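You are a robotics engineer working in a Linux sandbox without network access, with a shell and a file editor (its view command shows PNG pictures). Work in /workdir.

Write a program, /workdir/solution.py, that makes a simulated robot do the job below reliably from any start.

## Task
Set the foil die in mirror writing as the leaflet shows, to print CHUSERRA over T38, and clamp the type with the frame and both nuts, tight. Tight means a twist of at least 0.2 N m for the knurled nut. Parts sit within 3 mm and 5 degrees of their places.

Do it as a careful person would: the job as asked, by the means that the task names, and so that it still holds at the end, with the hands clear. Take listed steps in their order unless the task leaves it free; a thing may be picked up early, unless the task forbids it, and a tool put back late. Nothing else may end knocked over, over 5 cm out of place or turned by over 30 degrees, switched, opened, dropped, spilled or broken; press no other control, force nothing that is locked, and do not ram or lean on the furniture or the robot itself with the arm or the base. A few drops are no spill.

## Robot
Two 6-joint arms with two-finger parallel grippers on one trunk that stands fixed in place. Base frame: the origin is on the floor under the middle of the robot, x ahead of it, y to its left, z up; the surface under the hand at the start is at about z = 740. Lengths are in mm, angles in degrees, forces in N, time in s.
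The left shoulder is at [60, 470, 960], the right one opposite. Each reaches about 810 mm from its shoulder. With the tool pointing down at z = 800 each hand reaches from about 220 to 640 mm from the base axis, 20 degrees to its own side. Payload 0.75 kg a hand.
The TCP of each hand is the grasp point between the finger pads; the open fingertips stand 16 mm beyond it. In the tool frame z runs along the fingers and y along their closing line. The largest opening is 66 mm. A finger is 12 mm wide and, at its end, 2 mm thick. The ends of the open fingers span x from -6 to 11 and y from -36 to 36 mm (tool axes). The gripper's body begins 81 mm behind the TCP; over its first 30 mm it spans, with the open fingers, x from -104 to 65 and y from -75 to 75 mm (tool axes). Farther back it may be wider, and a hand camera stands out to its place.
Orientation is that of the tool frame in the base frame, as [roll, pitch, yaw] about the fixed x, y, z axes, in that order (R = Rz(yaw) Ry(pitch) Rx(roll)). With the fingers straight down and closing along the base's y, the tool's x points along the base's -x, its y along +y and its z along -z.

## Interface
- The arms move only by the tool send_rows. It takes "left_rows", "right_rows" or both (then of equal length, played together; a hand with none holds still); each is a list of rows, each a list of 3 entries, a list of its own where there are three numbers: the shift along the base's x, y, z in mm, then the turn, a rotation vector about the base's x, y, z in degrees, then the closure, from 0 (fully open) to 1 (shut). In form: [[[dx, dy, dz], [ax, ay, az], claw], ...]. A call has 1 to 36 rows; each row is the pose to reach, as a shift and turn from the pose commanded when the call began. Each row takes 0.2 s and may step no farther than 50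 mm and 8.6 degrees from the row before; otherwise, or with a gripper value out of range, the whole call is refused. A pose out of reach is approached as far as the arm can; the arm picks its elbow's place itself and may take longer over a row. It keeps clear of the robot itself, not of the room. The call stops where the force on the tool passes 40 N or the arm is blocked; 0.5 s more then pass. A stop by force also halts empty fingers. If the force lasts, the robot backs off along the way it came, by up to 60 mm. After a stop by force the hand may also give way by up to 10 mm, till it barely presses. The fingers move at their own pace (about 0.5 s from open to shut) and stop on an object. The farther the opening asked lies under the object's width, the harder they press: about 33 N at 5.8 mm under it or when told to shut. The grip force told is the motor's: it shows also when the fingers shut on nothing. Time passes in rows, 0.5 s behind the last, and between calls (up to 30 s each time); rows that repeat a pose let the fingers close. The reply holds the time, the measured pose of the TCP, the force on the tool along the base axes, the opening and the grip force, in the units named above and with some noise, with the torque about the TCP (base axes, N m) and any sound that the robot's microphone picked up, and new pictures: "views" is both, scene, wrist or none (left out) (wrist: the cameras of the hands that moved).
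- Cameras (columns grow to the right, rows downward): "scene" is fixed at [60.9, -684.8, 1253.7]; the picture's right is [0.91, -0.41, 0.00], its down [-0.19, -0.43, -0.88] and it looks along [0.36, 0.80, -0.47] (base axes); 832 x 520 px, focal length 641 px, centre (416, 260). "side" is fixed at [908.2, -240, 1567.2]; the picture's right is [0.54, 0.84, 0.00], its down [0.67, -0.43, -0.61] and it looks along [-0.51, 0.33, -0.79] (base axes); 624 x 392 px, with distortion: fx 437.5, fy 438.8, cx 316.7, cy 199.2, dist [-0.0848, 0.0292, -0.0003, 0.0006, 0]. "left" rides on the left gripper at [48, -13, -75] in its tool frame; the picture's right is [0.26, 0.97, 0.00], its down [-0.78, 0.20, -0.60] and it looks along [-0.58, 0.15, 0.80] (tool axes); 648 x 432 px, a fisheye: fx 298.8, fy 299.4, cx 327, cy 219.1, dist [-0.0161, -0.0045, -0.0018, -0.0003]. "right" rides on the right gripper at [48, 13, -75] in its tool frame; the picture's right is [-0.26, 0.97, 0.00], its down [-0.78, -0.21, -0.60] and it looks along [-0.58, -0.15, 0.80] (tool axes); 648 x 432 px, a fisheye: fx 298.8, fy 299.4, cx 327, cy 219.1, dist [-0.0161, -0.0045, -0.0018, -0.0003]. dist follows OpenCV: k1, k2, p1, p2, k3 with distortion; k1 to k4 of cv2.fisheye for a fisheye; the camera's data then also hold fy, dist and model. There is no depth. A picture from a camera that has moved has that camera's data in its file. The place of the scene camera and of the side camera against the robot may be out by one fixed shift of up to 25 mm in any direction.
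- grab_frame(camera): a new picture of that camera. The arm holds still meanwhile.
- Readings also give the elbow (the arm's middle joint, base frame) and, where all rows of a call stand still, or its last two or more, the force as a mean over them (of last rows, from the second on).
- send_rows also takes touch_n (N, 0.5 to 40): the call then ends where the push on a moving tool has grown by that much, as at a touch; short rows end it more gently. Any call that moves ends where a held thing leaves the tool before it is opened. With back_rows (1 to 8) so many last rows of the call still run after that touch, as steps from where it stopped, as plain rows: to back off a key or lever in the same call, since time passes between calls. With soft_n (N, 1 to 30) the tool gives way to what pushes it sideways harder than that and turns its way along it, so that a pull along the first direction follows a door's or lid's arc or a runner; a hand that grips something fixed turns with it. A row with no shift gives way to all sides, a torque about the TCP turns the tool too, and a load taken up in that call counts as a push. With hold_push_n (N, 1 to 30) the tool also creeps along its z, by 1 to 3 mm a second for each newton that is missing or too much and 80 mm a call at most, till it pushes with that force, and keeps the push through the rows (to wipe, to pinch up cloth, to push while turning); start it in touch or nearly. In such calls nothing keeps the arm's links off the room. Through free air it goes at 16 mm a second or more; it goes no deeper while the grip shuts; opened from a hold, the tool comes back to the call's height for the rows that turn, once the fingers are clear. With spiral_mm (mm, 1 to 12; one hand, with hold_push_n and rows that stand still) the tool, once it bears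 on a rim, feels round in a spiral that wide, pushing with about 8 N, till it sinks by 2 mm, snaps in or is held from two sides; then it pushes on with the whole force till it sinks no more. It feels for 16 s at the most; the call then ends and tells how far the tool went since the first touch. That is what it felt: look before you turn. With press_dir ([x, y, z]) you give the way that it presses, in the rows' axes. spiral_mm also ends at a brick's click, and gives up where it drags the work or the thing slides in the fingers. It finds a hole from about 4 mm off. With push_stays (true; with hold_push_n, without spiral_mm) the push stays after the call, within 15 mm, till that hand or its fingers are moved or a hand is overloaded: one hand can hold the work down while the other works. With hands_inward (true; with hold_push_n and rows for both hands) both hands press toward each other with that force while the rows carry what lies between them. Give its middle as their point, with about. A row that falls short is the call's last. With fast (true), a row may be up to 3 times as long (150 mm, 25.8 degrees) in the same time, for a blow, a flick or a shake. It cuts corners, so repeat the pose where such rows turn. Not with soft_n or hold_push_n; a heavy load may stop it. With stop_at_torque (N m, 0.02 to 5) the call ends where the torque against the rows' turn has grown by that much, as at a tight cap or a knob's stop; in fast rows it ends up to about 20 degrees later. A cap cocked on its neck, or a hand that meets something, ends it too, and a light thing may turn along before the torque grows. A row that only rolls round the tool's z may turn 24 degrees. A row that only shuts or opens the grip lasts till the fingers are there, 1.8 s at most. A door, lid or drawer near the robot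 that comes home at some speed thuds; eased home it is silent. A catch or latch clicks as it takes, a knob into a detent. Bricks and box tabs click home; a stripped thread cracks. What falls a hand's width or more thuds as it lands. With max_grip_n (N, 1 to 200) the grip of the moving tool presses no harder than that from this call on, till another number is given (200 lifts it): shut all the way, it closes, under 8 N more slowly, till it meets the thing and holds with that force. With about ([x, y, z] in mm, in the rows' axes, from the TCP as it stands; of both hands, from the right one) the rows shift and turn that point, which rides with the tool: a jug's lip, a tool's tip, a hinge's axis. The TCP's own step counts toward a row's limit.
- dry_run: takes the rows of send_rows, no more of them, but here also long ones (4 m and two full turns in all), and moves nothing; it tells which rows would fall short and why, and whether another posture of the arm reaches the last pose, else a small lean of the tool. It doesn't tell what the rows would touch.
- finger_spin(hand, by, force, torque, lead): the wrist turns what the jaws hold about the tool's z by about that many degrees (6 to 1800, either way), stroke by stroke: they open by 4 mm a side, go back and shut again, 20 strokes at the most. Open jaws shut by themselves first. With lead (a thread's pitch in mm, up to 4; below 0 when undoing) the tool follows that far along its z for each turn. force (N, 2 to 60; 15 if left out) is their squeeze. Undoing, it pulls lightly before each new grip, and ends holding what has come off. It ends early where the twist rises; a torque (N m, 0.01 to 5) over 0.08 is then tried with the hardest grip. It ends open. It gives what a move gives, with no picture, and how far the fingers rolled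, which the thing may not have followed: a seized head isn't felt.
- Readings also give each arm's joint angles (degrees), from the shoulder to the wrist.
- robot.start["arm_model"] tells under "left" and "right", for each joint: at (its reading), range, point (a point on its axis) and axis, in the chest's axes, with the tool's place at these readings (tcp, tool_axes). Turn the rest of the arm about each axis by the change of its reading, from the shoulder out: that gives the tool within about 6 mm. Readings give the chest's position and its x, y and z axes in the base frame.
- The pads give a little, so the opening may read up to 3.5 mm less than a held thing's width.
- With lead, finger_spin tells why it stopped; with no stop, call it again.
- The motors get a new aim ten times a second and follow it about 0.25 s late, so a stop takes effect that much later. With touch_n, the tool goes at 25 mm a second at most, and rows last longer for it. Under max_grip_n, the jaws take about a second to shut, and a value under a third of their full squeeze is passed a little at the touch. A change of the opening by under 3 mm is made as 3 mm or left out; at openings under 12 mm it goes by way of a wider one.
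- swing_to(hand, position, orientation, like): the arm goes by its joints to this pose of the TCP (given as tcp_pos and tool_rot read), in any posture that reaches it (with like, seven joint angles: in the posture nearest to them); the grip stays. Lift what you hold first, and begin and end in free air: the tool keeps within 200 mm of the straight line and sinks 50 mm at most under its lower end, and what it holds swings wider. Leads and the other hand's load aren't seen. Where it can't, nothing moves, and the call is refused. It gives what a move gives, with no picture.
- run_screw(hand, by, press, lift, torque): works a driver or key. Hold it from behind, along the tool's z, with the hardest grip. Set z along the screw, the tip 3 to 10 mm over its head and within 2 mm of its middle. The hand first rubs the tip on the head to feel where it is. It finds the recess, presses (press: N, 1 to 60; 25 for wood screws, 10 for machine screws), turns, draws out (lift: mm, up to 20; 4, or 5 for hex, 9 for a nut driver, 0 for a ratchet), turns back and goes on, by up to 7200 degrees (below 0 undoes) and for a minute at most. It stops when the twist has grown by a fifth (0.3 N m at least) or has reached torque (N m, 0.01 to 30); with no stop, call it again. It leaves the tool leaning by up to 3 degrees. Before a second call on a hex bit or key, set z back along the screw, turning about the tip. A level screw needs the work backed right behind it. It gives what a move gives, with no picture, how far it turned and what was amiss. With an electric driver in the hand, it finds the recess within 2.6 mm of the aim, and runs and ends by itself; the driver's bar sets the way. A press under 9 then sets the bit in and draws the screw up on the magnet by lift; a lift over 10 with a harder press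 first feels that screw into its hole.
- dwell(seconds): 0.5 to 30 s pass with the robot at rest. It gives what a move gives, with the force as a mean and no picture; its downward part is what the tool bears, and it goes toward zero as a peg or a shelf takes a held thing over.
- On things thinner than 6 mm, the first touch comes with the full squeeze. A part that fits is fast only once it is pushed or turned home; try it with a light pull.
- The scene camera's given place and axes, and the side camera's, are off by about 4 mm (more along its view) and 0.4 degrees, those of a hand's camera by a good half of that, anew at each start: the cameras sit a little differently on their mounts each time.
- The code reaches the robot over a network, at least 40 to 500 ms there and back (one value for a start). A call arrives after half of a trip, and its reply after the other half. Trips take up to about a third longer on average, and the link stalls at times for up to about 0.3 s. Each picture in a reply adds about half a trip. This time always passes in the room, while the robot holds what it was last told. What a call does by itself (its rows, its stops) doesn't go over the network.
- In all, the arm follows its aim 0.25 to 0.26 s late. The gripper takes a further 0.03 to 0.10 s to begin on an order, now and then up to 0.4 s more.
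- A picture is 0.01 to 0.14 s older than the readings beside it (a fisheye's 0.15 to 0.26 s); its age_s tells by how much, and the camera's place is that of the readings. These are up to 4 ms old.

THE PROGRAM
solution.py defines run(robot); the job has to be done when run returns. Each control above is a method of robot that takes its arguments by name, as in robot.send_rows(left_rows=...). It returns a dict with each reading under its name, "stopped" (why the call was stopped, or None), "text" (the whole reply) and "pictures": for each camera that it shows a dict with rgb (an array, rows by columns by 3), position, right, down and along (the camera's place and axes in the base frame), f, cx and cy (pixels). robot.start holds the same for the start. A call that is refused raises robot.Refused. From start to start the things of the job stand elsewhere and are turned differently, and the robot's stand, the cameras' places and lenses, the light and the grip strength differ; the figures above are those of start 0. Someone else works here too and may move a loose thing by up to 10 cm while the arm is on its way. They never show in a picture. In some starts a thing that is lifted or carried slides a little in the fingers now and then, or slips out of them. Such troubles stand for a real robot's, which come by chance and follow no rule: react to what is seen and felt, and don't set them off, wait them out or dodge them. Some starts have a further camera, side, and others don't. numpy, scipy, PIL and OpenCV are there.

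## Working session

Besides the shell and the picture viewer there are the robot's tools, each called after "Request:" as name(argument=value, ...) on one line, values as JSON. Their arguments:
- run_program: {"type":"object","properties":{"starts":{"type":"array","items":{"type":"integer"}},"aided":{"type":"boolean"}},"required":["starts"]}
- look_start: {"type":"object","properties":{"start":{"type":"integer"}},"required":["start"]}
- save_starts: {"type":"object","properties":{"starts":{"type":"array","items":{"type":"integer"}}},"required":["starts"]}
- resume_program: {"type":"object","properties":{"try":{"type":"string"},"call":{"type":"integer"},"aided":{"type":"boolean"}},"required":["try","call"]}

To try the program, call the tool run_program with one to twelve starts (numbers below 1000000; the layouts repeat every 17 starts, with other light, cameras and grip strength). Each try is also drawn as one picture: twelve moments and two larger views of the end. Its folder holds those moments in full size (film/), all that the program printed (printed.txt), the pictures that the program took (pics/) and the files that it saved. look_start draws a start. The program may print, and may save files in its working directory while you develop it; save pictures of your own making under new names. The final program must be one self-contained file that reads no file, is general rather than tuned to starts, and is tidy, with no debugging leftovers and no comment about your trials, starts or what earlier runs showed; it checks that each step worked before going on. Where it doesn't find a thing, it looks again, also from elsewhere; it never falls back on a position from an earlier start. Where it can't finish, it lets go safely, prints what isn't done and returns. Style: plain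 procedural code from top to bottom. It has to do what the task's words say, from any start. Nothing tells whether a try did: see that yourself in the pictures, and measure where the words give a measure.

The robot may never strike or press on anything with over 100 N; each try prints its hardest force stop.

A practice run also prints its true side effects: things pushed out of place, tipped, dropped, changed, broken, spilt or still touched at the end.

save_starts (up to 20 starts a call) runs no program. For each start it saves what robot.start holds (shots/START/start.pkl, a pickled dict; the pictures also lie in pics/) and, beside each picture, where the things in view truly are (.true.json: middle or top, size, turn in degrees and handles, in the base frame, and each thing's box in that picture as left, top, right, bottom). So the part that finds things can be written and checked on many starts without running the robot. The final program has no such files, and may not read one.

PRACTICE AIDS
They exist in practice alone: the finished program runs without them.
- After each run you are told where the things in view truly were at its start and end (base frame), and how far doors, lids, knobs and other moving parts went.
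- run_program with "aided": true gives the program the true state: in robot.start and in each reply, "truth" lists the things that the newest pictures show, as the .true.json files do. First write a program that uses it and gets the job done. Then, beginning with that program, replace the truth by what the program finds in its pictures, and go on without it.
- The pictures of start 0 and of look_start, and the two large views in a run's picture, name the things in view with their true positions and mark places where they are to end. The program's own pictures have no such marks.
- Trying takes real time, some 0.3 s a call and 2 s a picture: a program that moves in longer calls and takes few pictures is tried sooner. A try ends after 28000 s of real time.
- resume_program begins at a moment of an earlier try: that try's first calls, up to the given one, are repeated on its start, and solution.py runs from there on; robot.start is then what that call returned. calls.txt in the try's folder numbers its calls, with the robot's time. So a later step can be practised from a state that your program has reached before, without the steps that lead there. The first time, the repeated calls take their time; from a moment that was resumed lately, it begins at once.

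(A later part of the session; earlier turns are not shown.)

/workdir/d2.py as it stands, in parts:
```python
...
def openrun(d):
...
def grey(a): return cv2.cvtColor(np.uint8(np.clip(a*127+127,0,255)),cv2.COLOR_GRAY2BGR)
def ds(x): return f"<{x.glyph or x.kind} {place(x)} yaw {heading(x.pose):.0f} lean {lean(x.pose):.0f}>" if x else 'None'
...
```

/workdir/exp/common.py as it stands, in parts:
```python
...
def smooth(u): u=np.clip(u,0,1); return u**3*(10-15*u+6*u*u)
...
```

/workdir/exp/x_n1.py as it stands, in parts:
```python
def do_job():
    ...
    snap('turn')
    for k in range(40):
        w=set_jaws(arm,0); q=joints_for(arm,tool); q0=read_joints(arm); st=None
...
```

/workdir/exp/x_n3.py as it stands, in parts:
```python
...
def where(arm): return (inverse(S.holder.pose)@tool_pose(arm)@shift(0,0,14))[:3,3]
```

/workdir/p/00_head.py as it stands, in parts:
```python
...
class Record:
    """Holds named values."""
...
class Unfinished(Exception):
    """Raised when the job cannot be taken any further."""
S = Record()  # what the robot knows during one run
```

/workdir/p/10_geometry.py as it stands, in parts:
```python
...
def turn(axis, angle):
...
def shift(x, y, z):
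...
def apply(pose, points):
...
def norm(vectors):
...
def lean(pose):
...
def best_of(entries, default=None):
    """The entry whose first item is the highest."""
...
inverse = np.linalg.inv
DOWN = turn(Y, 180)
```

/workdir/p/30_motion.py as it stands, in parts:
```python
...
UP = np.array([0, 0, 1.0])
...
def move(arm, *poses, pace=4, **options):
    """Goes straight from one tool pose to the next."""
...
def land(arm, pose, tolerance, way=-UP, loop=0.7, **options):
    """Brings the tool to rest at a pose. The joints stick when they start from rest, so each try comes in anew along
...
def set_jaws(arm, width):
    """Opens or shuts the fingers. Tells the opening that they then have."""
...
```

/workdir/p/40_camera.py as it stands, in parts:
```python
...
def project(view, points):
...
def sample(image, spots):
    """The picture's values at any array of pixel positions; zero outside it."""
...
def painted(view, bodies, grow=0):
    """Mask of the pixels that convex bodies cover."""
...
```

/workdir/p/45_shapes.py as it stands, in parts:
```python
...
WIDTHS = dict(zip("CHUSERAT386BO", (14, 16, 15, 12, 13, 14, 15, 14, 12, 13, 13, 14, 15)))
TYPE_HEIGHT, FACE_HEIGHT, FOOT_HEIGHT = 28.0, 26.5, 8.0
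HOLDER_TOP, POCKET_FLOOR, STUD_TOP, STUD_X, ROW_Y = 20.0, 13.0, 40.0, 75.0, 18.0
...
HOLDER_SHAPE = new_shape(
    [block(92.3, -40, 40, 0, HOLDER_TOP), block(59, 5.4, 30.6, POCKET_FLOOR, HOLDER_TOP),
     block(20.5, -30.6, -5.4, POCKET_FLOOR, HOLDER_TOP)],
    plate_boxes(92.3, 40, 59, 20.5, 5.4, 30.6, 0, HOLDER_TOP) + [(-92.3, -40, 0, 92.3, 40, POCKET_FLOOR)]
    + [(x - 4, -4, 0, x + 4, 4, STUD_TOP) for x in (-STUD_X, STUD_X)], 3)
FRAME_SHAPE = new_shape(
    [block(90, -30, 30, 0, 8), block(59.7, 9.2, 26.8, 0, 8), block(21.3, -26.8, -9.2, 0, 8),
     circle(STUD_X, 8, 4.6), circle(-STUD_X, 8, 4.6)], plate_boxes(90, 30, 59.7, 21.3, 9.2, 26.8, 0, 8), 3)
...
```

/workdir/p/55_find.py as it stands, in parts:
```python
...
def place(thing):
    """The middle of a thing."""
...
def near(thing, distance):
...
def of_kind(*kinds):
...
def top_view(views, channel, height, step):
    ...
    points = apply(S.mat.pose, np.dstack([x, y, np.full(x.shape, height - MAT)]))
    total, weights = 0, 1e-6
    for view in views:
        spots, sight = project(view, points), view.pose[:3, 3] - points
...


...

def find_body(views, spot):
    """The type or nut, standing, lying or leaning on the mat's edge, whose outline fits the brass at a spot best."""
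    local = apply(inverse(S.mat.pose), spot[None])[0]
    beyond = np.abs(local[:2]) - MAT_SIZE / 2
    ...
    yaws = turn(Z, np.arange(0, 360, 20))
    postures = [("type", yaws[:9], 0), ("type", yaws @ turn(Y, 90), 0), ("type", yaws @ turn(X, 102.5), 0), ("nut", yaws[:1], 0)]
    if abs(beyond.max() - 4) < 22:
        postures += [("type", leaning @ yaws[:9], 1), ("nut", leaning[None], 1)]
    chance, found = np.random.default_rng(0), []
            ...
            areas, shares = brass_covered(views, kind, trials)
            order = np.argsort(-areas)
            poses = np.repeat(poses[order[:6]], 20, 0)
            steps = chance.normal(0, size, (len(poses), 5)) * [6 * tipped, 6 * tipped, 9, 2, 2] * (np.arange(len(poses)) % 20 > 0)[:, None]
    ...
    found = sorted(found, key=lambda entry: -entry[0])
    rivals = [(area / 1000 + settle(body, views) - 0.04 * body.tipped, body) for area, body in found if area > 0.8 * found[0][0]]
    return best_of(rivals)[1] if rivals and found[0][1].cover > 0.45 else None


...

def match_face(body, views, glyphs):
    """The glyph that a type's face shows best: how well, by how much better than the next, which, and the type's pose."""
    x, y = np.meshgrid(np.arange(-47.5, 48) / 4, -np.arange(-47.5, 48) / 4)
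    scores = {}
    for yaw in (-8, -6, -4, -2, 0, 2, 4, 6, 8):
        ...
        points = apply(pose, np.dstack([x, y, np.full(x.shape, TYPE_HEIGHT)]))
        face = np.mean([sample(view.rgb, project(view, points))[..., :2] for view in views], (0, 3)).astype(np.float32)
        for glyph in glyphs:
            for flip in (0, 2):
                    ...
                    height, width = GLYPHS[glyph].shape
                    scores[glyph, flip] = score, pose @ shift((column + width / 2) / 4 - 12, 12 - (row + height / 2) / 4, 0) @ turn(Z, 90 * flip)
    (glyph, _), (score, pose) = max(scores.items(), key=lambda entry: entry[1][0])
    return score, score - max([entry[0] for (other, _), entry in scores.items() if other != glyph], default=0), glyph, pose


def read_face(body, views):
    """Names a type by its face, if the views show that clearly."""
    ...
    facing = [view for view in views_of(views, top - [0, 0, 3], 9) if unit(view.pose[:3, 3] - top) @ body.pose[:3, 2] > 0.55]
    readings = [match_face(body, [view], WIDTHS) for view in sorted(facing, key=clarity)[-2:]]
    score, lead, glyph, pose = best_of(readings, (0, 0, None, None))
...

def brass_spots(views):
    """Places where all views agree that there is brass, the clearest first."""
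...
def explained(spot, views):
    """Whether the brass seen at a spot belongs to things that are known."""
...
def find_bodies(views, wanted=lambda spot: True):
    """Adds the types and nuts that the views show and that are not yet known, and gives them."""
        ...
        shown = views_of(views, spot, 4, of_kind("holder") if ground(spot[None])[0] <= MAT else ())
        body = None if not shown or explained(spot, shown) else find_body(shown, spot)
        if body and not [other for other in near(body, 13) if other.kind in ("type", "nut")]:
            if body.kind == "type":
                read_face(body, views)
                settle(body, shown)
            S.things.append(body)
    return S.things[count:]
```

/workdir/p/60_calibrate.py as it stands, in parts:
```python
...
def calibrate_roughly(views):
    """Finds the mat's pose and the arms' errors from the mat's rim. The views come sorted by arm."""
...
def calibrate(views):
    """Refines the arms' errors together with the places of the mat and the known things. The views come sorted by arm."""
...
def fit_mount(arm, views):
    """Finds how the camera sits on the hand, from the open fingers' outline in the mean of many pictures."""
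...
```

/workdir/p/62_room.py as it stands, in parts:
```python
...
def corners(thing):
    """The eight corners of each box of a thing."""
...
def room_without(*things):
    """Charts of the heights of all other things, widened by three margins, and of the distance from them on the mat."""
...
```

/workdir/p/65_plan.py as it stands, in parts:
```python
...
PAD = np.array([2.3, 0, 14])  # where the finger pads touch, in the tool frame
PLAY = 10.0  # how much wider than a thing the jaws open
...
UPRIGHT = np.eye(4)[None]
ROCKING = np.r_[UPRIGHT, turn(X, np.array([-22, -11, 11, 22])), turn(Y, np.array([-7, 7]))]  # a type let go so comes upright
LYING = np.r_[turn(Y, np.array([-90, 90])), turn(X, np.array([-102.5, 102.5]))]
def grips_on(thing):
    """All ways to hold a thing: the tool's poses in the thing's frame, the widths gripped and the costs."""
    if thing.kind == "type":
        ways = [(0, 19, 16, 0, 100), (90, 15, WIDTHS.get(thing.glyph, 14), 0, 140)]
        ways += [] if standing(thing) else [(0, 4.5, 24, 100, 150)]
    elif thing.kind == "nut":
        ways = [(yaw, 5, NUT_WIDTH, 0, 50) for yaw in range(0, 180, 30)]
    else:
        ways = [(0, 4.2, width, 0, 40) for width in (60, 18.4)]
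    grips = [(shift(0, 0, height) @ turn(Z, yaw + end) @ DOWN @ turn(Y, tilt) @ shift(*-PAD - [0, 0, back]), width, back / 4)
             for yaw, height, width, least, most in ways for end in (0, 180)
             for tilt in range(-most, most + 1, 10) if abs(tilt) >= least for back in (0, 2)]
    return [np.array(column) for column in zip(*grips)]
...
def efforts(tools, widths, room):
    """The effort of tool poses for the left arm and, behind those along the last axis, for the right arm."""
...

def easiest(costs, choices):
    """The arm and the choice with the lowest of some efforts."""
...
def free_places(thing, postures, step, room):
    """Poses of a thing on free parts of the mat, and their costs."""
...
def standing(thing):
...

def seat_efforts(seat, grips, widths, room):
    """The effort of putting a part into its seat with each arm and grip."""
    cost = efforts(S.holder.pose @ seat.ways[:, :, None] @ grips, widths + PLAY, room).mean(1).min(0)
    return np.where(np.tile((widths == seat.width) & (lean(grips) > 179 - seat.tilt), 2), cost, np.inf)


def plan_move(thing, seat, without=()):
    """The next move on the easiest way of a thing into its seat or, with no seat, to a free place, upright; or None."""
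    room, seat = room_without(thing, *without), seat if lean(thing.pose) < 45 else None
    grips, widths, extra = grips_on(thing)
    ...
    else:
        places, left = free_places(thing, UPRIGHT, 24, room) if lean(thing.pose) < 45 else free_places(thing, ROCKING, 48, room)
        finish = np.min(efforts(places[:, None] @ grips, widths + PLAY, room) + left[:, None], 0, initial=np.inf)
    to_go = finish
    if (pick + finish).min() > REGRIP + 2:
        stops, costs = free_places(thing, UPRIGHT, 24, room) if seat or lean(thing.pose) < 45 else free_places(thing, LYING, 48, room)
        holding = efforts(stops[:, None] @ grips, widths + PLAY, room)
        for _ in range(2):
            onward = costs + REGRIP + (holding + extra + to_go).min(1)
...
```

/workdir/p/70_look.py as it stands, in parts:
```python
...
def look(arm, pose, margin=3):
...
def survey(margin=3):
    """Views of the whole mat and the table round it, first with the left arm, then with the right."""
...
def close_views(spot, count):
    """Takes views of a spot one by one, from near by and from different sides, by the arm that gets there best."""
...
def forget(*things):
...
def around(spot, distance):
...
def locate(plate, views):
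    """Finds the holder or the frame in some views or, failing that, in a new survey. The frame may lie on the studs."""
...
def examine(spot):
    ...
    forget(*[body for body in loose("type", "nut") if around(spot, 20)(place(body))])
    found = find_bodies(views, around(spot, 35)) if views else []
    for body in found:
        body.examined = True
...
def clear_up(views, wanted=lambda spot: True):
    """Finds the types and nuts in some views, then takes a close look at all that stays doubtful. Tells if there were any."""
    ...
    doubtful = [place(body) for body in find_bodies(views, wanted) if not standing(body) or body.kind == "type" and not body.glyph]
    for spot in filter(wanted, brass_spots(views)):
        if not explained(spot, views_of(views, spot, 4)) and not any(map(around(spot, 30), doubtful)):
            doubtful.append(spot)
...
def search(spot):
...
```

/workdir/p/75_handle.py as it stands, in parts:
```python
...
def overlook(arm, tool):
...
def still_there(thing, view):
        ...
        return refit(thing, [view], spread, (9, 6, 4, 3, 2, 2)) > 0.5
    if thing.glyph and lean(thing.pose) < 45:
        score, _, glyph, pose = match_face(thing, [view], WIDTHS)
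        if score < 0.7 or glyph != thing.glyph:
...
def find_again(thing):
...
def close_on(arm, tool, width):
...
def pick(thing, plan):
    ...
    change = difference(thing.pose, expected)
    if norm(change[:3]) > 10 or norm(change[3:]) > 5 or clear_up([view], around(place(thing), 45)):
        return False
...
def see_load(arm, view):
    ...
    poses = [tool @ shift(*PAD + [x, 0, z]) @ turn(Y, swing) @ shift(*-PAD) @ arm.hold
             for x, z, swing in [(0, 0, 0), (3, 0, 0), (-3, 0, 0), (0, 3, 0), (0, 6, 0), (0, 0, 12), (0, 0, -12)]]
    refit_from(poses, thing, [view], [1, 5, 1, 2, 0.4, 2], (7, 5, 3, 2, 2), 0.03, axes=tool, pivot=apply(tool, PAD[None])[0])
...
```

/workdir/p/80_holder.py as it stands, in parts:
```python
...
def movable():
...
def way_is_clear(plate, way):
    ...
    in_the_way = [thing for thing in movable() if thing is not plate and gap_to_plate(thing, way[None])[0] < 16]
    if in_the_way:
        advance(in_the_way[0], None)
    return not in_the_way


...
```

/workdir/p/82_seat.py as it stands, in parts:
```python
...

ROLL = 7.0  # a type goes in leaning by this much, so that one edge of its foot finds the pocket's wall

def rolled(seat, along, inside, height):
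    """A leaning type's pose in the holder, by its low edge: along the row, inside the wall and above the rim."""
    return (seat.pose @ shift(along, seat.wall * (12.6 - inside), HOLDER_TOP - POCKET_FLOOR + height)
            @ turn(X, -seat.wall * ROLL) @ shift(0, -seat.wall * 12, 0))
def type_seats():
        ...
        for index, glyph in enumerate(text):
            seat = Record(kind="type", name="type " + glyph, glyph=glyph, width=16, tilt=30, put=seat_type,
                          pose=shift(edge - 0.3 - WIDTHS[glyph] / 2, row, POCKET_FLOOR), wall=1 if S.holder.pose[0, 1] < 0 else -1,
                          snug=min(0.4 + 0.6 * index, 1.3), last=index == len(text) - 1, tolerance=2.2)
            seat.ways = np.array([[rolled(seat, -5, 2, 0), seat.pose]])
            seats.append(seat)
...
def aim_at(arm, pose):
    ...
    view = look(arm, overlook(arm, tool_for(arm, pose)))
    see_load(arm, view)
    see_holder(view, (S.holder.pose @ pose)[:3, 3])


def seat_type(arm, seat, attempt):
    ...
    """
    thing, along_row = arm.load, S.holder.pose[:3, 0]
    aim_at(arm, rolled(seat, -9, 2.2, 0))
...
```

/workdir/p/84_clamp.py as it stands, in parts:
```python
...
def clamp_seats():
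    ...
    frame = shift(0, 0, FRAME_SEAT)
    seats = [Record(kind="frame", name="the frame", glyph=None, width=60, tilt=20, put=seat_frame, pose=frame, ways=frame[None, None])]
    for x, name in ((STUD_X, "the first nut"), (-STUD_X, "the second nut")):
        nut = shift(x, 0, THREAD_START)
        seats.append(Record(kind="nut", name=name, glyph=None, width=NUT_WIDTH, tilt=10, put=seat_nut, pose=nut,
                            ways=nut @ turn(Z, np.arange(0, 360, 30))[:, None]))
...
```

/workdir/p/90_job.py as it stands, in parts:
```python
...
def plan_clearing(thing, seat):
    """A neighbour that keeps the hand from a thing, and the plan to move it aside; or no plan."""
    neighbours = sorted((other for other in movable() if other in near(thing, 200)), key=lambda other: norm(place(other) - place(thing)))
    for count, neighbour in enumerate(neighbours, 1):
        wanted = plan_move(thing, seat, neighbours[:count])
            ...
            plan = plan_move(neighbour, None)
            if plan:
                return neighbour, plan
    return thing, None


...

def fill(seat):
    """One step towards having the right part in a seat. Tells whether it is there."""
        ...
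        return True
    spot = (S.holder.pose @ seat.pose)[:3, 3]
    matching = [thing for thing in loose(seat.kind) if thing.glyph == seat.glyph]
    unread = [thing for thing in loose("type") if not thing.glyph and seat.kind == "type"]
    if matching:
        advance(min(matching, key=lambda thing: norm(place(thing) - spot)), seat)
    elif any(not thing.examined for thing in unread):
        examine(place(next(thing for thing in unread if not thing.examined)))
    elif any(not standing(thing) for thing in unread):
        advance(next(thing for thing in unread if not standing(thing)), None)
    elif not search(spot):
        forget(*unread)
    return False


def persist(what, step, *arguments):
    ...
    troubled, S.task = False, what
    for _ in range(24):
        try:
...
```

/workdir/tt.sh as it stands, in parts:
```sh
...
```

```bash
cd /workdir; bash tt.sh 023_start6 | awk '/===== putting on the frame/,0' | grep -v "see_holder\|stroke" | cut -c1-150 | head -90
```

```text
 941 3586 ===== putting on the frame
 941 3586 advance <frame [593.9 202.6 750.9] yaw 94.7 lean 1 |frame d[0.9 0.6 -1.1] yaw 95 tilt 0> seat the frame
 941 3586 plan_move -> plan(left w18.4 j30.4 th10 tw11 put) 
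 943 3597 still_there -> True v214 <frame [592.8 201.5 750.9] yaw 94.4 lean 1 |frame d[-0.2 -0.5 -1.1] yaw 95 tilt 0> 
 943 3597 find_bodies -> [v214][] 
 952 3630 pick -> True width 17.8 (25s)
 952 3630 put_down left plan(left w18.4 j30.4 th10 tw11 put)
 954 3640 see_load -> v215 <frame [543.1 194.7 802.4] yaw -87.8 lean 2 |frame d[0.1 -1.3 0.4] yaw -88 tilt 3> hold [2.2 -0.2 18.6] 
 954 3640 find_bodies -> [v215][] 
 958 3652 still_there -> True v216 <frame [540. 196.3 752.] yaw -87.8 lean 0 |frame d[-0. 0.3 0.] yaw -88 tilt 0> 
 958 3652 advance <frame [540. 196.3 752.] yaw -87.8 lean 0 |frame d[-0. 0.3 0.] yaw -88 tilt 0> seat the frame
 958 3652 plan_move -> plan(left w60.0 j66.0 th20 tw0 SEAT) 
 961 3664 still_there -> True v217 <frame [539. 196.4 752.] yaw -88.1 lean 0 |frame d[-1. 0.4 -0.] yaw -88 tilt 0> 
 961 3664 find_bodies -> [v217][] 
 967 3685 pick -> True width 59.4 (21s)
 967 3685 seat_frame left seat the frame 0
 968 3689 see_load -> v218 <frame [477.1 20.6 811.8] yaw -101.5 lean 1 |frame d[-1.9 -0.4 -1.2] yaw -101 tilt 1> hold [2.1 -0. 19.2] 
 970 3698 in_holder -> [0.2 -1.5 29.5] 
 971 3701 in_holder -> [0.9 -0.2 20.5] 
 973 3706 height_on_studs -> frame 20.3 likely 21.0 s0.79 v219 <frame [443.9 16.7 771.2] yaw -104.0 lean 0 |frame d[-2.1 1.7 -1.8] yaw -104 tilt 0> 
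 973 3706 ===== putting on the first nut
 973 3706 advance <nut [490.7 -207.2 753.1] yaw 1.6 lean 0 |nut d[-0.3 0.8 0.1] yaw -109 tilt 0> seat the first nut
 973 3706 plan_move -> plan(right w24.6 j34.6 th0 tw0 SEAT) 
 976 3719 still_there -> True v220 <nut [490.9 -207.6 753.1] yaw 1.6 lean 0 |nut d[-0.1 0.4 0.1] yaw -109 tilt 0> 
 976 3719 find_bodies -> [v220][] 
 984 3747 pick -> True width 23.1 (22s)
 984 3747 seat_nut right seat the first nut 0
 985 3753 see_load -> v221 <nut [430.9 -56. 830.7] yaw -74.0 lean 1 |nut d[-1.1 1. 0.7] yaw 175 tilt 2> hold [2.1 0.1 17.3] 
 987 3761 in_holder -> [74.6 -0.1 37.2] 
 987 3761 in_holder -> [74.6 -0.1 37.2] 
 989 3768 height_on_studs -> nut 37.2 likely 36.0 s0.74 v222 <nut [426.7 -56.6 790.] yaw -103.5 lean 0 |nut d[-0.3 0.4 1.] yaw 175 tilt 0> 
 989 3768 ===== putting on the second nut
 989 3768 advance <nut [593.4 -202.2 753.] yaw 3.5 lean 0 |nut d[0.4 0.8 0.] yaw 56 tilt 0> seat the second nut
 989 3768 plan_move -> plan(right w24.6 j34.6 th30 tw0 put) (5s)
 991 3779 still_there -> True v223 <nut [592.6 -201.9 753.1] yaw 3.5 lean 0 |nut d[-0.4 1.1 0.1] yaw 56 tilt 0> 
 991 3779 find_bodies -> [v223][] 
 998 3803 pick -> True width 24.6 (23s)
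 998 3803 put_down right plan(right w24.6 j34.6 th30 tw0 put)
 999 3809 see_load -> v224 <nut [381.8 92.4 797.3] yaw 60.1 lean 0 |nut d[-2.2 0.4 0.3] yaw 112 tilt 0> hold [4.8 0.1 18.8] 
 999 3809 find_bodies -> [v224][] 
1003 3821 still_there -> True v225 <nut [397.9 101. 753.] yaw 60.1 lean 0 |nut d[-2.1 1. 0.] yaw 112 tilt 0> 
1003 3821 advance <nut [397.9 101. 753.] yaw 60.1 lean 0 |nut d[-2.1 1. 0.] yaw 112 tilt 0> seat the second nut
1003 3821 plan_move -> plan(left w24.6 j34.6 th0 tw0 SEAT) 
1006 3834 still_there -> True v226 <nut [398.3 101.2 753.1] yaw 60.1 lean 0 |nut d[-1.7 1.2 0.1] yaw 112 tilt 0> 
1006 3834 find_bodies -> [v226][] 
1011 3850 pick -> True width 24.7 (20s)
1011 3850 seat_nut left seat the second nut 0
1012 3855 see_load -> v227 <nut [459.1 84.3 832.7] yaw -13.4 lean 0 |nut d[-0.9 1.3 0.7] yaw 37 tilt 0> hold [2.7 -0.2 19.4] 
1019 3884 in_holder -> [-75.3 0.3 37.3] 
1019 3884 in_holder -> [-75.3 0.3 37.3] 
1021 3889 height_on_studs -> nut 37.0 likely 36.0 s0.84 v228 <nut [462. 89. 789.2] yaw -103.8 lean 0 |nut d[-1. -0. 0.2] yaw 36 tilt 0> 
1021 3889 ===== tightening the first nut
1125 4049 turn_nut -> the first nut 0.19 False (241s)
1211 4178 height_on_studs -> nut 29.2 likely 29.0 s0.93 v232 <nut [427.9 -57. 782.2] yaw -103.0 lean 0 |nut d[-1.1 1. 1.2] yaw 53 tilt 0> 
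1211 4178 turn_nut -> the first nut 0.19 True (193s)
1211 4178 ===== tightening the second nut
1314 4333 turn_nut -> the second nut 0.19 False (211s)
1383 4439 height_on_studs -> nut 30.1 likely 29.0 s0.96 v236 <nut [462.1 89.1 782.8] yaw -103.6 lean 0 |nut d[-0.9 0.1 0.8] yaw 146 tilt 0> 
1383 4439 turn_nut -> the second nut 0.19 True (153s)
1383 4439 ===== tightening the first nut
1397 4471 height_on_studs -> nut 29.2 likely 29.0 s0.89 v238 <nut [428.1 -56.3 782.1] yaw -103.1 lean 0 |nut d[-0.9 0.7 1.1] yaw 52 tilt 0> 
1397 4471 turn_nut -> the first nut 0.3 True (37s)
1397 4471 ===== tightening the second nut
1421 4515 height_on_studs -> nut 30.1 likely 29.0 s0.84 v240 <nut [462. 89.2 782.4] yaw -103.7 lean 0 |nut d[-1. 0.2 0.4] yaw 82 tilt 0> 
1421 4515 turn_nut -> the second nut 0.3 True (82s)
1421 4515 ===== tightening the first nut
1438 4558 height_on_studs -> nut 29.3 likely 29.0 s0.91 v242 <nut [428.6 -56.8 781.6] yaw -103.0 lean 0 |nut d[-0.4 1.2 -0.4] yaw 52 tilt 0> 
1438 4558 turn_nut -> the first nut 0.3 True (47s)
1438 4558 ===== tightening the second nut
1451 4589 height_on_studs -> nut 29.2 likely 29.0 s0.94 v244 <nut [462.5 89.1 782.2] yaw -103.7 lean 0 |nut d[-0.5 0.1 0.2] yaw 76 tilt 0> 
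1451 4589 turn_nut -> the second nut 0.3 True (37s)
1451 4589 DONE
```

```bash
cd /workdir; cat tsv.py; cat > tmem.py <<'E'
from d2 import *
import resource,tracemalloc
rss=lambda:resource.getrusage(0).ru_maxrss//1024
print('base',rss())
V=openrun('023_start2'); print('log',rss())
tracemalloc.start()
def peak(n,t=[time.time()]): 
    c,p=tracemalloc.get_traced_memory(); print(n,'now',c>>20,'peak',p>>20,'rss',rss(),'%.1fs'%(time.time()-t[0])); tracemalloc.reset_peak(); t[0]=time.time()
vs=sorted([V[n] for n in range(28)],key=lambda v:-v.arm.side); peak('views')
print({k:(str(x.dtype),x.nbytes>>10) for k,x in vars(vs[0]).items() if isinstance(x,np.ndarray) and x.size>100})
for arm in S.arms: arm.plain_mount=arm.mount
fit_mount(S.arms[0],vs[2:14]); peak('mount')
calibrate_roughly(vs); peak('rough'); calibrate(vs); peak('cal')
S.holder = Record(kind="holder", shape=HOLDER_SHAPE, pose=np.eye(4), glyph=None, seat=None, target=None)
S.frame = Record(kind="frame", shape=FRAME_SHAPE, pose=np.eye(4), glyph=None, seat=None)
locate(S.holder,vs); peak('holder'); locate(S.frame,vs); peak('frame')
print(len(find_bodies(vs))); peak('bodies')
del vs; V.clear(); peak('freed')
holder_target(); peak('target')
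for t in S.things:
    if t.kind!='holder' and (t.glyph in (None,'C')): plan_move(t,None); peak('plan '+ds(t))
E
python3 tmem.py
```

```text
# offline: redo calibration + finding on the survey of a dev run
from d2 import *
def survey_of(run):
    v=openrun(run); n=next((i for i,d in enumerate(R.V) if d['things']),len(R.V))
    n=min(n,28); V=[mkview(i,4) for i in range(n)]
    for a in S.arms: a.plain_mount=a.mount; a.error=np.zeros(9)
    V=sorted(V,key=lambda x:-x.arm.side)
    for x,p in zip(V,cameras(V)): x.pose=p
    T={}
    for x in V:
        for t in x.truth: T[(t['name'],tuple(t['centre']))]=t
    return V,list(T.values())
if __name__=='__main__':
  for run in sys.argv[1:]:
    V,T=survey_of(run); S.things=[]; t0=time.time()
    tm=[t for t in T if t['name']=='type board'][0]
    S.mat.pose=shift(tm['centre'][0]+4,tm['centre'][1]-6,MAT)
    calibrate_roughly(V); calibrate(V)
    out=[run,'mat',S.mat.pose[:2,3]-tm['centre'][:2],'|err| %.1f'%norm(S.errors)]
    for k,sh,nm in (('holder',HOLDER_SHAPE,'type holder'),('frame',FRAME_SHAPE,'clamp frame')):
        p=Record(kind=k,shape=sh,glyph=None,seat=None,pose=np.eye(4)); ok=find_plate(V,p); t=[t for t in T if t['name']==nm][0]
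        if ok: S.things.append(p)
        out+=[k,ok,p.pose[:2,3]-t['centre'][:2],'%.0f'%((heading(p.pose)-t['yaw']+180)%360-180),'%.2f'%refit(p,views_of(V,place(p),4),LEVEL)]
    calibrate(V); out+=['then']+['%.2f'%refit(p,views_of(V,place(p),4),LEVEL) for p in S.things]+[S.mat.pose[:2,3]-tm['centre'][:2]]
    print(*out,'%.0fs'%(time.time()-t0),flush=True)
base 93
log 106
views now 261 peak 272 rss 393 0.9s
{'rgb': ('uint8', 820), 'clear': ('float32', 1093), 'bright': ('float32', 1093), 'light': ('float32', 3280), 'blue': ('float32', 1093), 'brass': ('float32', 1093), 'steel': ('float32', 1093)}
mount now 261 peak 355 rss 486 0.2s
rough now 261 peak 265 rss 486 1.4s
cal now 261 peak 262 rss 486 0.3s
holder now 261 peak 283 rss 486 1.6s
frame now 261 peak 279 rss 486 1.6s
16
bodies now 291 peak 313 rss 486 11.3s
freed now 1 peak 291 rss 486 0.0s
target now 1 peak 7 rss 486 0.1s
plan <frame [676.43 303.18 745.98] yaw -89 lean 9> now 1 peak 16 rss 486 0.0s
plan <type [405.19 156.92 746.97] yaw 142 lean 90> now 1 peak 474 rss 766 1.5s
plan <type [ 493.43 -315.2   746.96] yaw -89 lean 90> now 1 peak 474 rss 766 1.3s
plan <nut [ 497.89 -187.52  752.95] yaw -10 lean 0> now 1 peak 701 rss 921 2.4s
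plan <C [ 451.72 -161.18  760.99] yaw -15 lean 0> now 1 peak 277 rss 921 0.8s
plan <nut [ 563.61 -121.01  753.  ] yaw 14 lean 0> now 1 peak 701 rss 921 2.1s
```

```bash
cd /workdir; cp -r p p_old7; cat sub.py; cat > e1.py <<'E'
from sub import sub
sub('40','''    values = cv2.remap(image, padded, None, cv2.INTER_LINEAR)
''','''    values = cv2.remap(np.asarray(image, np.float32), padded, None, cv2.INTER_LINEAR)
''','''def outline(view, points):''','''def light(view):
    """The picture in linear light."""
    return cv2.LUT(view.rgb, np.linspace(0, 1, 256, dtype=np.float32) ** 2.2)


def outline(view, points):''',
'''    return (inside & ~painted(view, fingers, margin)).astype(np.float32)''','''    return inside & ~painted(view, fingers, margin)''',
'''    blue, yellow, view.bright = blue - red, green - (blue + red) / 2, smooth.mean(-1)
    view.light = (view.rgb.astype(np.float32) / 255) ** 2.2
    lit = (view.clear > 0) & (view.bright > 40)
''','''    blue, yellow, bright = blue - red, green - (blue + red) / 2, smooth.mean(-1)
    lit = view.clear & (bright > 40)
''','''    view.blue, yellow = blue - arm.mat_colour[0], yellow - arm.mat_colour[1]
    view.brass = np.clip((yellow - 0.085 - np.clip(view.bright - 200, 0, 30) / 700) / 0.04, -1, 1)
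    view.steel = np.clip(np.minimum(-view.blue - 0.12, 0.43 + view.blue - 2 * yellow) / 0.05, -1, 1) * lit
''','''    blue, yellow = blue - arm.mat_colour[0], yellow - arm.mat_colour[1]
    view.blue, view.bright = np.float16(blue), np.uint8(bright)
    view.brass = np.float16(np.clip((yellow - 0.085 - np.clip(bright - 200, 0, 30) / 700) / 0.04, -1, 1))
    view.steel = np.float16(np.clip(np.minimum(-blue - 0.12, 0.43 + blue - 2 * yellow) / 0.05, -1, 1) * lit)
''')
sub('50','''    beside = normals[:, ::-1] * [1.5, -1.5]
    profile = sum(sample(view.light, (spots + side * beside)[:, None] + normals[:, None] * steps[:, None]) for side in (-1, 0, 1)) / 3
''','''    beside = normals[:, ::-1] * [1.5, -1.5]
    profile = sample(light(view), np.array([spots - beside, spots, spots + beside])[:, :, None] + normals[:, None] * steps[:, None]).mean(0)
''','np.sqrt(view.light), (0, 0), 0.7)','np.sqrt(light(view)), (0, 0), 0.7)')
sub('55','''    view.solid = np.float32(np.where(mat,''','''    view.solid = np.float16(np.where(mat,''')
sub('60','''    light = sample(view.light, across) @ [0.3, 0.6, 0.1]
    good = ((sample(view.clear, across).min(1) > 0.99) & (light[:, -1] > 2.5 * light[:, 0])''','''    grey = sample(light(view), across) @ [0.3, 0.6, 0.1]
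    good = ((sample(view.clear, across).min(1) > 0.99) & (grey[:, -1] > 2.5 * grey[:, 0])''',
'''np.clip((light - light[:, :1]) / np.maximum(light[:, -1:] - light[:, :1], 1), 0, 1)''','''np.clip((grey - grey[:, :1]) / np.maximum(grey[:, -1:] - grey[:, :1], 1), 0, 1)''',
'''    view.light = np.mean([np.sqrt(one.light) for one in views], 0) ** 2
''','''    view.rgb = np.uint8(np.rint(np.mean([one.rgb for one in views], 0, np.float32)))
''','np.sqrt(view.light.mean(-1))','np.sqrt(light(view).mean(-1))')
E
python3 e1.py; grep -n "\.light\|\.clear" p/*.py | cut -c1-170
```

```text
def sub(f,*pairs):
    import glob
    f=glob.glob(f'/workdir/p/{f}*.py')[0] if '/' not in f else f; s=open(f).read()
    for a,b in zip(pairs[::2],pairs[1::2]):
        assert s.count(a)==1,(f,s.count(a),a); s=s.replace(a,b)
    open(f,'w').write(s)
p/40_camera.py:94:    view.clear = clear_of_fingers(view, margin)
p/40_camera.py:98:    lit = view.clear & (bright > 40)
p/50_edges.py:30:    seen = np.flatnonzero((sample(view.clear, project(view, points)) > 0.99) & (norm(points - eye) < 420))
p/50_edges.py:61:        contrast = norm(sample(shade, spots + normals) - sample(shade, spots - normals)) * sample(view.clear, spots)
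p/55_find.py:58:        weight = sample(view.clear, spots) * unit(sight)[..., 2] ** 2 * np.minimum(230 / norm(sight), 1) ** 2
p/55_find.py:69:        free = sample(view.clear, project(view, corners)) > 0.99
p/55_find.py:147:    view.solid = np.float16(np.where(mat, np.maximum(view.brass, np.clip((-view.blue - 0.26) / 0.1, -1, 1)), off_mat) * view.clear)
p/60_calibrate.py:16:        votes += sample(blue * view.clear, project(view, points)) * unit(view.pose[:3, 3] - points)[..., 2] ** 2
p/60_calibrate.py:35:    good = ((sample(view.clear, across).min(1) > 0.99) & (grey[:, -1] > 2.5 * grey[:, 0]) & (sample(view.blue, across[:, 0]) > -0.1)
p/60_calibrate.py:116:    view.pose, view.clear = arm.mount, np.ones_like(view.clear)
p/70_look.py:45:        view.clear = clear_of_fingers(view, 4)
```

```bash
cd /workdir; cat > e1.py <<'E'
from sub import sub
sub('60','np.maximum(grey[:, -1:] - grey[:, :1], 1)','np.maximum(grey[:, -1:] - grey[:, :1], 0.01)')
sub('55','''def find_body(views, spot):
    """The type or nut, standing, lying or leaning on the mat's edge, whose outline fits the brass at a spot best."""
''','''def find_body(views, spot, further_views):
    """The type or nut, standing, lying or leaning on the mat's edge, that suits the brass at a spot best."""
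''',
'''    postures = [("type", yaws[:9], 0), ("type", yaws @ turn(Y, 90), 0), ("type", yaws @ turn(X, 102.5), 0), ("nut", yaws[:1], 0)]
''','''    postures = [("type", yaws[:9], 0), ("type", yaws @ turn(Y, 90), 0), ("type", yaws @ turn(X, 102.5), 0),
                ("nut", yaws[:1], 0), ("nut", yaws[:9] @ turn(X, 90), 0)]
''',
'''            order = np.argsort(-areas)
''','''            order = np.lexsort((-areas, tipped * (lean(trials) < 18)))
''',
'''    rivals = [(area / 1000 + settle(body, views) - 0.04 * body.tipped, body) for area, body in found if area > 0.8 * found[0][0]]
    return best_of(rivals)[1] if rivals and found[0][1].cover > 0.45 else None
''','''    rivals = []
    for area, body in found:
        if area > 0.8 * found[0][0] and found[0][1].cover > 0.45:
            settle(body, views)
            if body.kind == "type":
                read_face(body, further_views)
            rivals.append((area / 1000 + settle(body, views) + 0.1 * bool(body.glyph) - 0.04 * body.tipped, body))
    return best_of(rivals, (0, None))[1]
''',
'''def match_face(body, views, glyphs):
    """The glyph that a type's face shows best: how well, by how much better than the next, which, and the type's pose."""
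    x, y = np.meshgrid(np.arange(-47.5, 48) / 4, -np.arange(-47.5, 48) / 4)
''','''def match_face(body, view, glyphs, reach=12):
    """The glyph that a type's face shows best: how well, by how much better than the next, which, and the type's pose."""
    x, y = np.meshgrid(np.arange(0.125 - reach, reach, 0.25), -np.arange(0.125 - reach, reach, 0.25))
''',
'''        face = np.mean([sample(view.rgb, project(view, points))[..., :2] for view in views], (0, 3)).astype(np.float32)
''','''        face = sample(view.rgb, project(view, points))[..., :2].mean(2)
''',
'''                    scores[glyph, flip] = score, pose @ shift((column + width / 2) / 4 - 12, 12 - (row + height / 2) / 4, 0) @ turn(Z, 90 * flip)
''','''                    middle = shift((column + width / 2) / 4 - reach, reach - (row + height / 2) / 4, 0)
                    scores[glyph, flip] = score, pose @ middle @ turn(Z, 90 * flip)
''','match_face(body, [view], WIDTHS)','match_face(body, view, WIDTHS)',
'''    for spot in filter(wanted, brass_spots(views)):
        shown''','''    for spot in filter(wanted, brass_spots(views)):
        shown''',
'''        body = None if not shown or explained(spot, shown) else find_body(shown, spot)
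        if body and not [other for other in near(body, 13) if other.kind in ("type", "nut")]:
            if body.kind == "type":
                read_face(body, views)
                settle(body, shown)
            S.things.append(body)
''','''        body = None if not shown or explained(spot, shown) else find_body(shown, spot, views)
        if body and not [other for other in near(body, 13) if other.kind in ("type", "nut")]:
            S.things.append(body)
''','''    total, weights = 0, 1e-6
''','''    total, weights = np.zeros(x.shape), np.full(x.shape, 1e-6)
''')
sub('65','''        ways = [(0, 19, 16, 0, 100), (90, 15, WIDTHS.get(thing.glyph, 14), 0, 140)]
        ways += [] if standing(thing) else [(0, 4.5, 24, 100, 150)]
    elif thing.kind == "nut":
        ways = [(yaw, 5, NUT_WIDTH, 0, 50) for yaw in range(0, 180, 30)]
    else:
        ways = [(0, 4.2, width, 0, 40) for width in (60, 18.4)]
    grips = [(shift(0, 0, height) @ turn(Z, yaw + end) @ DOWN @ turn(Y, tilt) @ shift(*-PAD - [0, 0, back]), width, back / 4)
             for yaw, height, width, least, most in ways for end in (0, 180)
''','''        ways = [(0, (0, 19) if lying(thing) else (-2, 20.5), 16, 0, 100), (90, (0, 15), WIDTHS.get(thing.glyph, 14), 0, 140)]
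        ways += [] if standing(thing) else [(0, (0, 4.5), 24, 100, 150)]
    elif thing.kind == "nut":
        ways = [(yaw, (0, 5), NUT_WIDTH, 0, 90 if lying(thing) else 50) for yaw in range(0, 180, 30)]
    else:
        ways = [(0, (0, 4.2), width, 0, 40) for width in (60, 18.4)]
    grips = [(shift(x, 0, z) @ turn(Z, yaw + end) @ DOWN @ turn(Y, tilt) @ shift(*-PAD - [0, 0, back]), width, back / 4)
             for yaw, (x, z), width, least, most in ways for end in (0, 180)
''','''    """All ways to hold a thing: the tool's poses in the thing's frame, the widths gripped and the costs."""
''','''    """All ways to hold a thing: the tool's poses in the thing's frame, the widths gripped and the costs.

    An upright type is held off its middle, so that the fingers keep clear of its neighbour in the row.
    """
''',
'''def easiest(costs, choices):''','''def place_efforts(places, grips, widths, room):
    """The effort of setting a thing down at each of some places, with each arm and grip."""
    return np.concatenate([efforts(some[:, None] @ grips, widths + PLAY, room) for some in np.array_split(places, len(places) // 50 + 1)])


def easiest(costs, choices):''',
'''def seat_efforts(seat, grips, widths, room):
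    """The effort of putting a part into its seat with each arm and grip."""
    cost = efforts(S.holder.pose @ seat.ways[:, :, None] @ grips, widths + PLAY, room).mean(1).min(0)
    return np.where(np.tile((widths == seat.width) & (lean(grips) > 179 - seat.tilt), 2), cost, np.inf)
''','''def lying(thing):
    return lean(thing.pose) > 45


def seat_efforts(seat, grips, widths, room):
    """The effort of putting a part into its seat with each arm and grip. The hand had better not lean over a neighbour."""
    cost = efforts(S.holder.pose @ seat.ways[:, :, None] @ grips, widths + PLAY, room).mean(1).min(0)
    leaning = seat.shyness * np.maximum(-grips[:, 0, 2] - 0.1, 0)
    return cost + np.tile(np.where((widths == seat.width) & (lean(grips) > 179 - seat.tilt), leaning, np.inf), 2)
''','seat if lean(thing.pose) < 45 else None','None if lying(thing) else seat',
'''free_places(thing, UPRIGHT, 24, room) if lean(thing.pose) < 45 else free_places(thing, ROCKING, 48, room)
        finish = np.min(efforts(places[:, None] @ grips, widths + PLAY, room) + left[:, None], 0, initial=np.inf)
''','''free_places(thing, ROCKING, 48, room) if lying(thing) else free_places(thing, UPRIGHT, 24, room)
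        finish = np.min(place_efforts(places, grips, widths, room) + left[:, None], 0, initial=np.inf)
''','''free_places(thing, UPRIGHT, 24, room) if seat or lean(thing.pose) < 45 else free_places(thing, LYING, 48, room)
        holding = efforts(stops[:, None] @ grips, widths + PLAY, room)
''','''free_places(thing, LYING, 48, room) if lying(thing) else free_places(thing, UPRIGHT, 24, room)
        holding = place_efforts(stops, grips, widths, room)
''')
sub('70','''    found = find_bodies(views, around(spot, 35)) if views else []
''','''    found = find_bodies(views, around(spot, 35))
''')
sub('75','''    if thing.glyph and lean(thing.pose) < 45:
        score, _, glyph, pose = match_face(thing, [view], WIDTHS)''','''    if thing.glyph and not lying(thing):
        score, _, glyph, pose = match_face(thing, view, WIDTHS)''',
'''or clear_up([view], around(place(thing), 45)):''','''or clear_up([view], around(place(thing), 45)) or thing not in S.things:''',
'''(0, 3, 0), (0, 6, 0), (0, 0, 12)''','''(0, -3, 0), (0, 3, 0), (0, 6, 0), (0, 0, 12)''',
'''        see_load(arm, view)
        if not find_bodies''','''        see_load(arm, view)
        view.clear &= ~painted(view, corners(thing), 8)
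        if not find_bodies''')
sub('82','ROLL = 7.0  # a type goes in leaning by this much, so that one edge of its foot finds the pocket\'s wall',
'''ROLL = 6.0  # a type goes in leaning by this much, so that one edge of its foot finds the pocket's wall
PRESS = -2.5  # and is aimed this far under the pocket's floor''',
'''            seat = Record(kind="type", name="type " + glyph, glyph=glyph, width=16, tilt=30, put=seat_type,
                          pose=shift(edge - 0.3 - WIDTHS[glyph] / 2, row, POCKET_FLOOR), wall=1 if S.holder.pose[0, 1] < 0 else -1,
                          snug=min(0.4 + 0.6 * index, 1.3), last=index == len(text) - 1, tolerance=2.2)
''','''            last = index == len(text) - 1
            seat = Record(kind="type", name="type " + glyph, glyph=glyph, width=16, tilt=30, shyness=50 if last else 5, put=seat_type,
                          pose=shift(edge - 0.3 - WIDTHS[glyph] / 2, row, POCKET_FLOOR), wall=1 if S.holder.pose[0, 1] < 0 else -1,
                          snug=min(0.4 + 0.6 * index, 1.3), last=last, tolerance=2.2)
''','wall * (12.6 - inside)','wall * (12.4 - inside)')
s=open('p/82_seat.py').read()
a=s.index('    thing, along_row = arm.load')
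s=s[:a]+'''    thing, entry = arm.load, 2 + attempt if seat.last else -9
    upright = lambda along: tool_for(arm, seat.pose @ shift(along, 0, PRESS))
    down = lambda: in_holder(arm)[2, 3] < POCKET_FLOOR + 3
    aim_at(arm, rolled(seat, -9, 2.2, 0))
    land(arm, tool_for(arm, rolled(seat, -9, 2.2, 26)), 0.8)
    move(arm, tool_for(arm, rolled(seat, -9, 2.2, 3)), pace=3)
    if seat.last:
        land(arm, tool_for(arm, rolled(seat, entry, 2.2, 3)), 9, S.holder.pose[:3, 0], 0)
    move(arm, *(tool_for(arm, rolled(seat, entry, inside, -4.7)) for inside in (2.2, -2.3)), upright(entry), pace=1.5)
    for beyond in () if seat.last else (1, 2.5, 4):
        if down() and in_holder(arm)[0, 3] < seat.pose[0, 3] + seat.snug - 1.6:
            move(arm, upright(entry), upright(seat.snug + beyond), pace=1.5)
    if not down():
        move(arm, shift(0, 0, 34) @ arm.goal)
        return False
    if seat.last:
        move(arm, upright(0), pace=1.5)
    thing.pose, thing.seat = S.holder.pose @ shift(in_holder(arm)[0, 3], *seat.pose[1:3, 3]), seat
    check_type(thing, let_go(arm, 26))
    return True


def offset(thing):
    """How far a seated type stands from its place, along its row."""
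    return (inverse(S.holder.pose @ thing.seat.pose) @ thing.pose)[0, 3]


def face_sights(thing, views):
    """For each view that shows a seated type's face: how far from its place it seems to be, and the slope of the line of sight."""
    for view in views:
        see_holder(view, place(thing))
        score, _, _, pose = match_face(thing, view, [thing.glyph], 15)
        spot, eye = (inverse(S.holder.pose @ thing.seat.pose) @ [pose, view.pose])[:, :3, 3]
        if score > 0.7 and pose[:3, 0] @ thing.pose[:3, 0] > 0:
            yield spot[:2], (eye - spot)[:2] / (eye[2] - TYPE_HEIGHT)


def check_type(thing, *views):
    """Tells whether a type stands down in its pocket, as views from two sides agree. If not, it counts as loose again."""
    seat, sights = thing.seat, []
    for spot, slope in face_sights(thing, chain(views, close_views(place(thing) + 15 * UP, 4))):
        for other_spot, other_slope in sights:
            (x, y), base = (spot + other_spot) / 2, norm(slope - other_slope)
            if base > 0.35 and norm(spot - other_spot) < 0.5 + 2.5 * base and abs(y) < 1.7:
                thing.pose = S.holder.pose @ seat.pose @ shift(x, 0, 0)
                return True
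        sights.append((spot, slope))
    thing.seat = None
    if len(sights) > 1:
        lines = np.concatenate([np.c_[np.eye(2), -slope] for _, slope in sights])
        thing.pose = S.holder.pose @ seat.pose @ shift(*np.linalg.lstsq(lines, np.ravel([spot for spot, _ in sights]), None)[0])
    else:
        find_again(thing)
    return False


def slide_type(thing):
    """Grips a seated type again and slides it to its place."""
    grips, widths, _ = grips_on(thing)
    cost = np.where(np.tile(widths == 16, 2), efforts(thing.pose @ grips, 26, room_without(thing)), np.inf)
    thing.seat.tolerance += 0.2
    if np.isfinite(cost.min()):
        arm, grip = easiest(cost, grips)
        set_jaws(arm, 26)
        see_holder(look(arm, overlook(arm, thing.pose @ grip)), place(thing))
        if close_on(arm, thing.pose @ grip, 16):
            thing.pose = shift(*pull(arm, -offset(thing) * S.holder.pose[:3, 0], 1)) @ thing.pose
        check_type(thing, let_go(arm, 26))


def rows_in_order(seats):
    """Looks along both rows and slides a type that stands far from its place. Tells whether all stand in theirs."""
    if not all(map(fill, seats)):
        return False
    views = [view for x in (25, -25) for view in close_views(apply(S.holder.pose, np.array([[x, 0, STUD_TOP]]))[0], 2)]
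    types = [thing for thing in of_kind("type") if thing.seat]
    if not all(check_type(thing, *sorted(views, key=lambda view: norm(view.pose[:3, 3] - place(thing)))) for thing in types):
        return False
    excess, worst = best_of((abs(offset(thing)) - thing.seat.tolerance, thing) for thing in types)
    if excess > 0:
        slide_type(worst)
    return excess <= 0


'''
open('p/82_seat.py','w').write(s)
sub('84','width=60, tilt=20, put=seat_frame, pose=frame, ways=frame[None, None])]','width=60, tilt=20, shyness=0, put=seat_frame, pose=frame,\n                    ways=frame[None, None])]',
'tilt=10, put=seat_nut','tilt=10, shyness=0, put=seat_nut')
sub('90','''    neighbours = sorted((other for other in movable() if other in near(thing, 200)), key=lambda other: norm(place(other) - place(thing)))
''','''    neighbours = [other for other in near(thing, 200) if other in movable() or other.kind == "type" and other.seat and not S.frame.seat]
    neighbours.sort(key=lambda other: norm(place(other) - place(thing)))
''','''            if plan:
                return neighbour, plan
''','''            if plan:
                neighbour.seat = None
                return neighbour, plan
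''','''def fill(seat):''','''def strays(seat):
    """The types and nuts that lie loose on the holder. Types that follow an empty seat in its row are in its way, and count as such."""
    for thing in of_kind("type"):
        if thing.seat and thing.seat.pose[1, 3] == seat.pose[1, 3] and thing.seat.pose[0, 3] < seat.pose[0, 3]:
            thing.seat = None
    return [thing for thing in movable() if thing is not S.frame and gap_to_plate(thing, S.holder.pose[None, None])[0] == 0]


def fill(seat):''','''    spot = (S.holder.pose @ seat.pose)[:3, 3]
    matching''','''    spot, in_the_way = (S.holder.pose @ seat.pose)[:3, 3], strays(seat)
    matching''','''    if matching:
''','''    if in_the_way:
        advance(in_the_way[0], None)
    elif matching:
''','''    elif any(not standing(thing) for thing in unread):
        advance(next(thing for thing in unread if not standing(thing)), None)
    elif not search(spot):
        forget(*unread)
    return False
''','''    elif unread:
        advance(max(unread, key=lambda thing: lean(thing.pose)), None)
    elif not search(spot) and not clear_up(survey()) and not search(spot):
        raise Unfinished("the part was not found")
    return False
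''','range(24)','range(40)')
E
python3 e1.py; python3 tmem.py; grep -n "see_type" p/*.py exp/*.py | cut -c1-100
```

```text
base 93
log 105
views now 82 peak 95 rss 220 0.8s
{'rgb': ('uint8', 820), 'clear': ('bool', 273), 'blue': ('float16', 546), 'bright': ('uint8', 273), 'brass': ('float16', 546), 'steel': ('float16', 546)}
mount now 82 peak 172 rss 304 0.1s
rough now 82 peak 86 rss 304 1.2s
cal now 82 peak 86 rss 304 0.3s
holder now 82 peak 104 rss 304 1.5s
frame now 82 peak 100 rss 304 1.5s
16
bodies now 97 peak 119 rss 304 14.5s
freed now 1 peak 97 rss 304 0.0s
target now 1 peak 7 rss 304 0.1s
plan <frame [676.5 303.2 746. ] yaw -89 lean 9> now 1 peak 16 rss 304 0.0s
plan <type [405.28 156.95 746.97] yaw 145 lean 90> now 1 peak 40 rss 304 1.2s
plan <type [ 493.51 -315.23  746.96] yaw -80 lean 90> now 1 peak 40 rss 304 1.2s
plan <nut [ 497.97 -187.55  752.89] yaw -10 lean 0> now 1 peak 82 rss 304 1.8s
plan <C [ 451.81 -161.21  760.99] yaw -15 lean 0> now 1 peak 37 rss 304 0.7s
plan <nut [ 563.72 -121.04  753.02] yaw -10 lean 0> now 1 peak 82 rss 304 1.7s
exp/traces.py:13:trace('see_type',post=lambda r,t,v:f'{t.glyph} {r} {offset(t):.1f} {desc(v)}')
```

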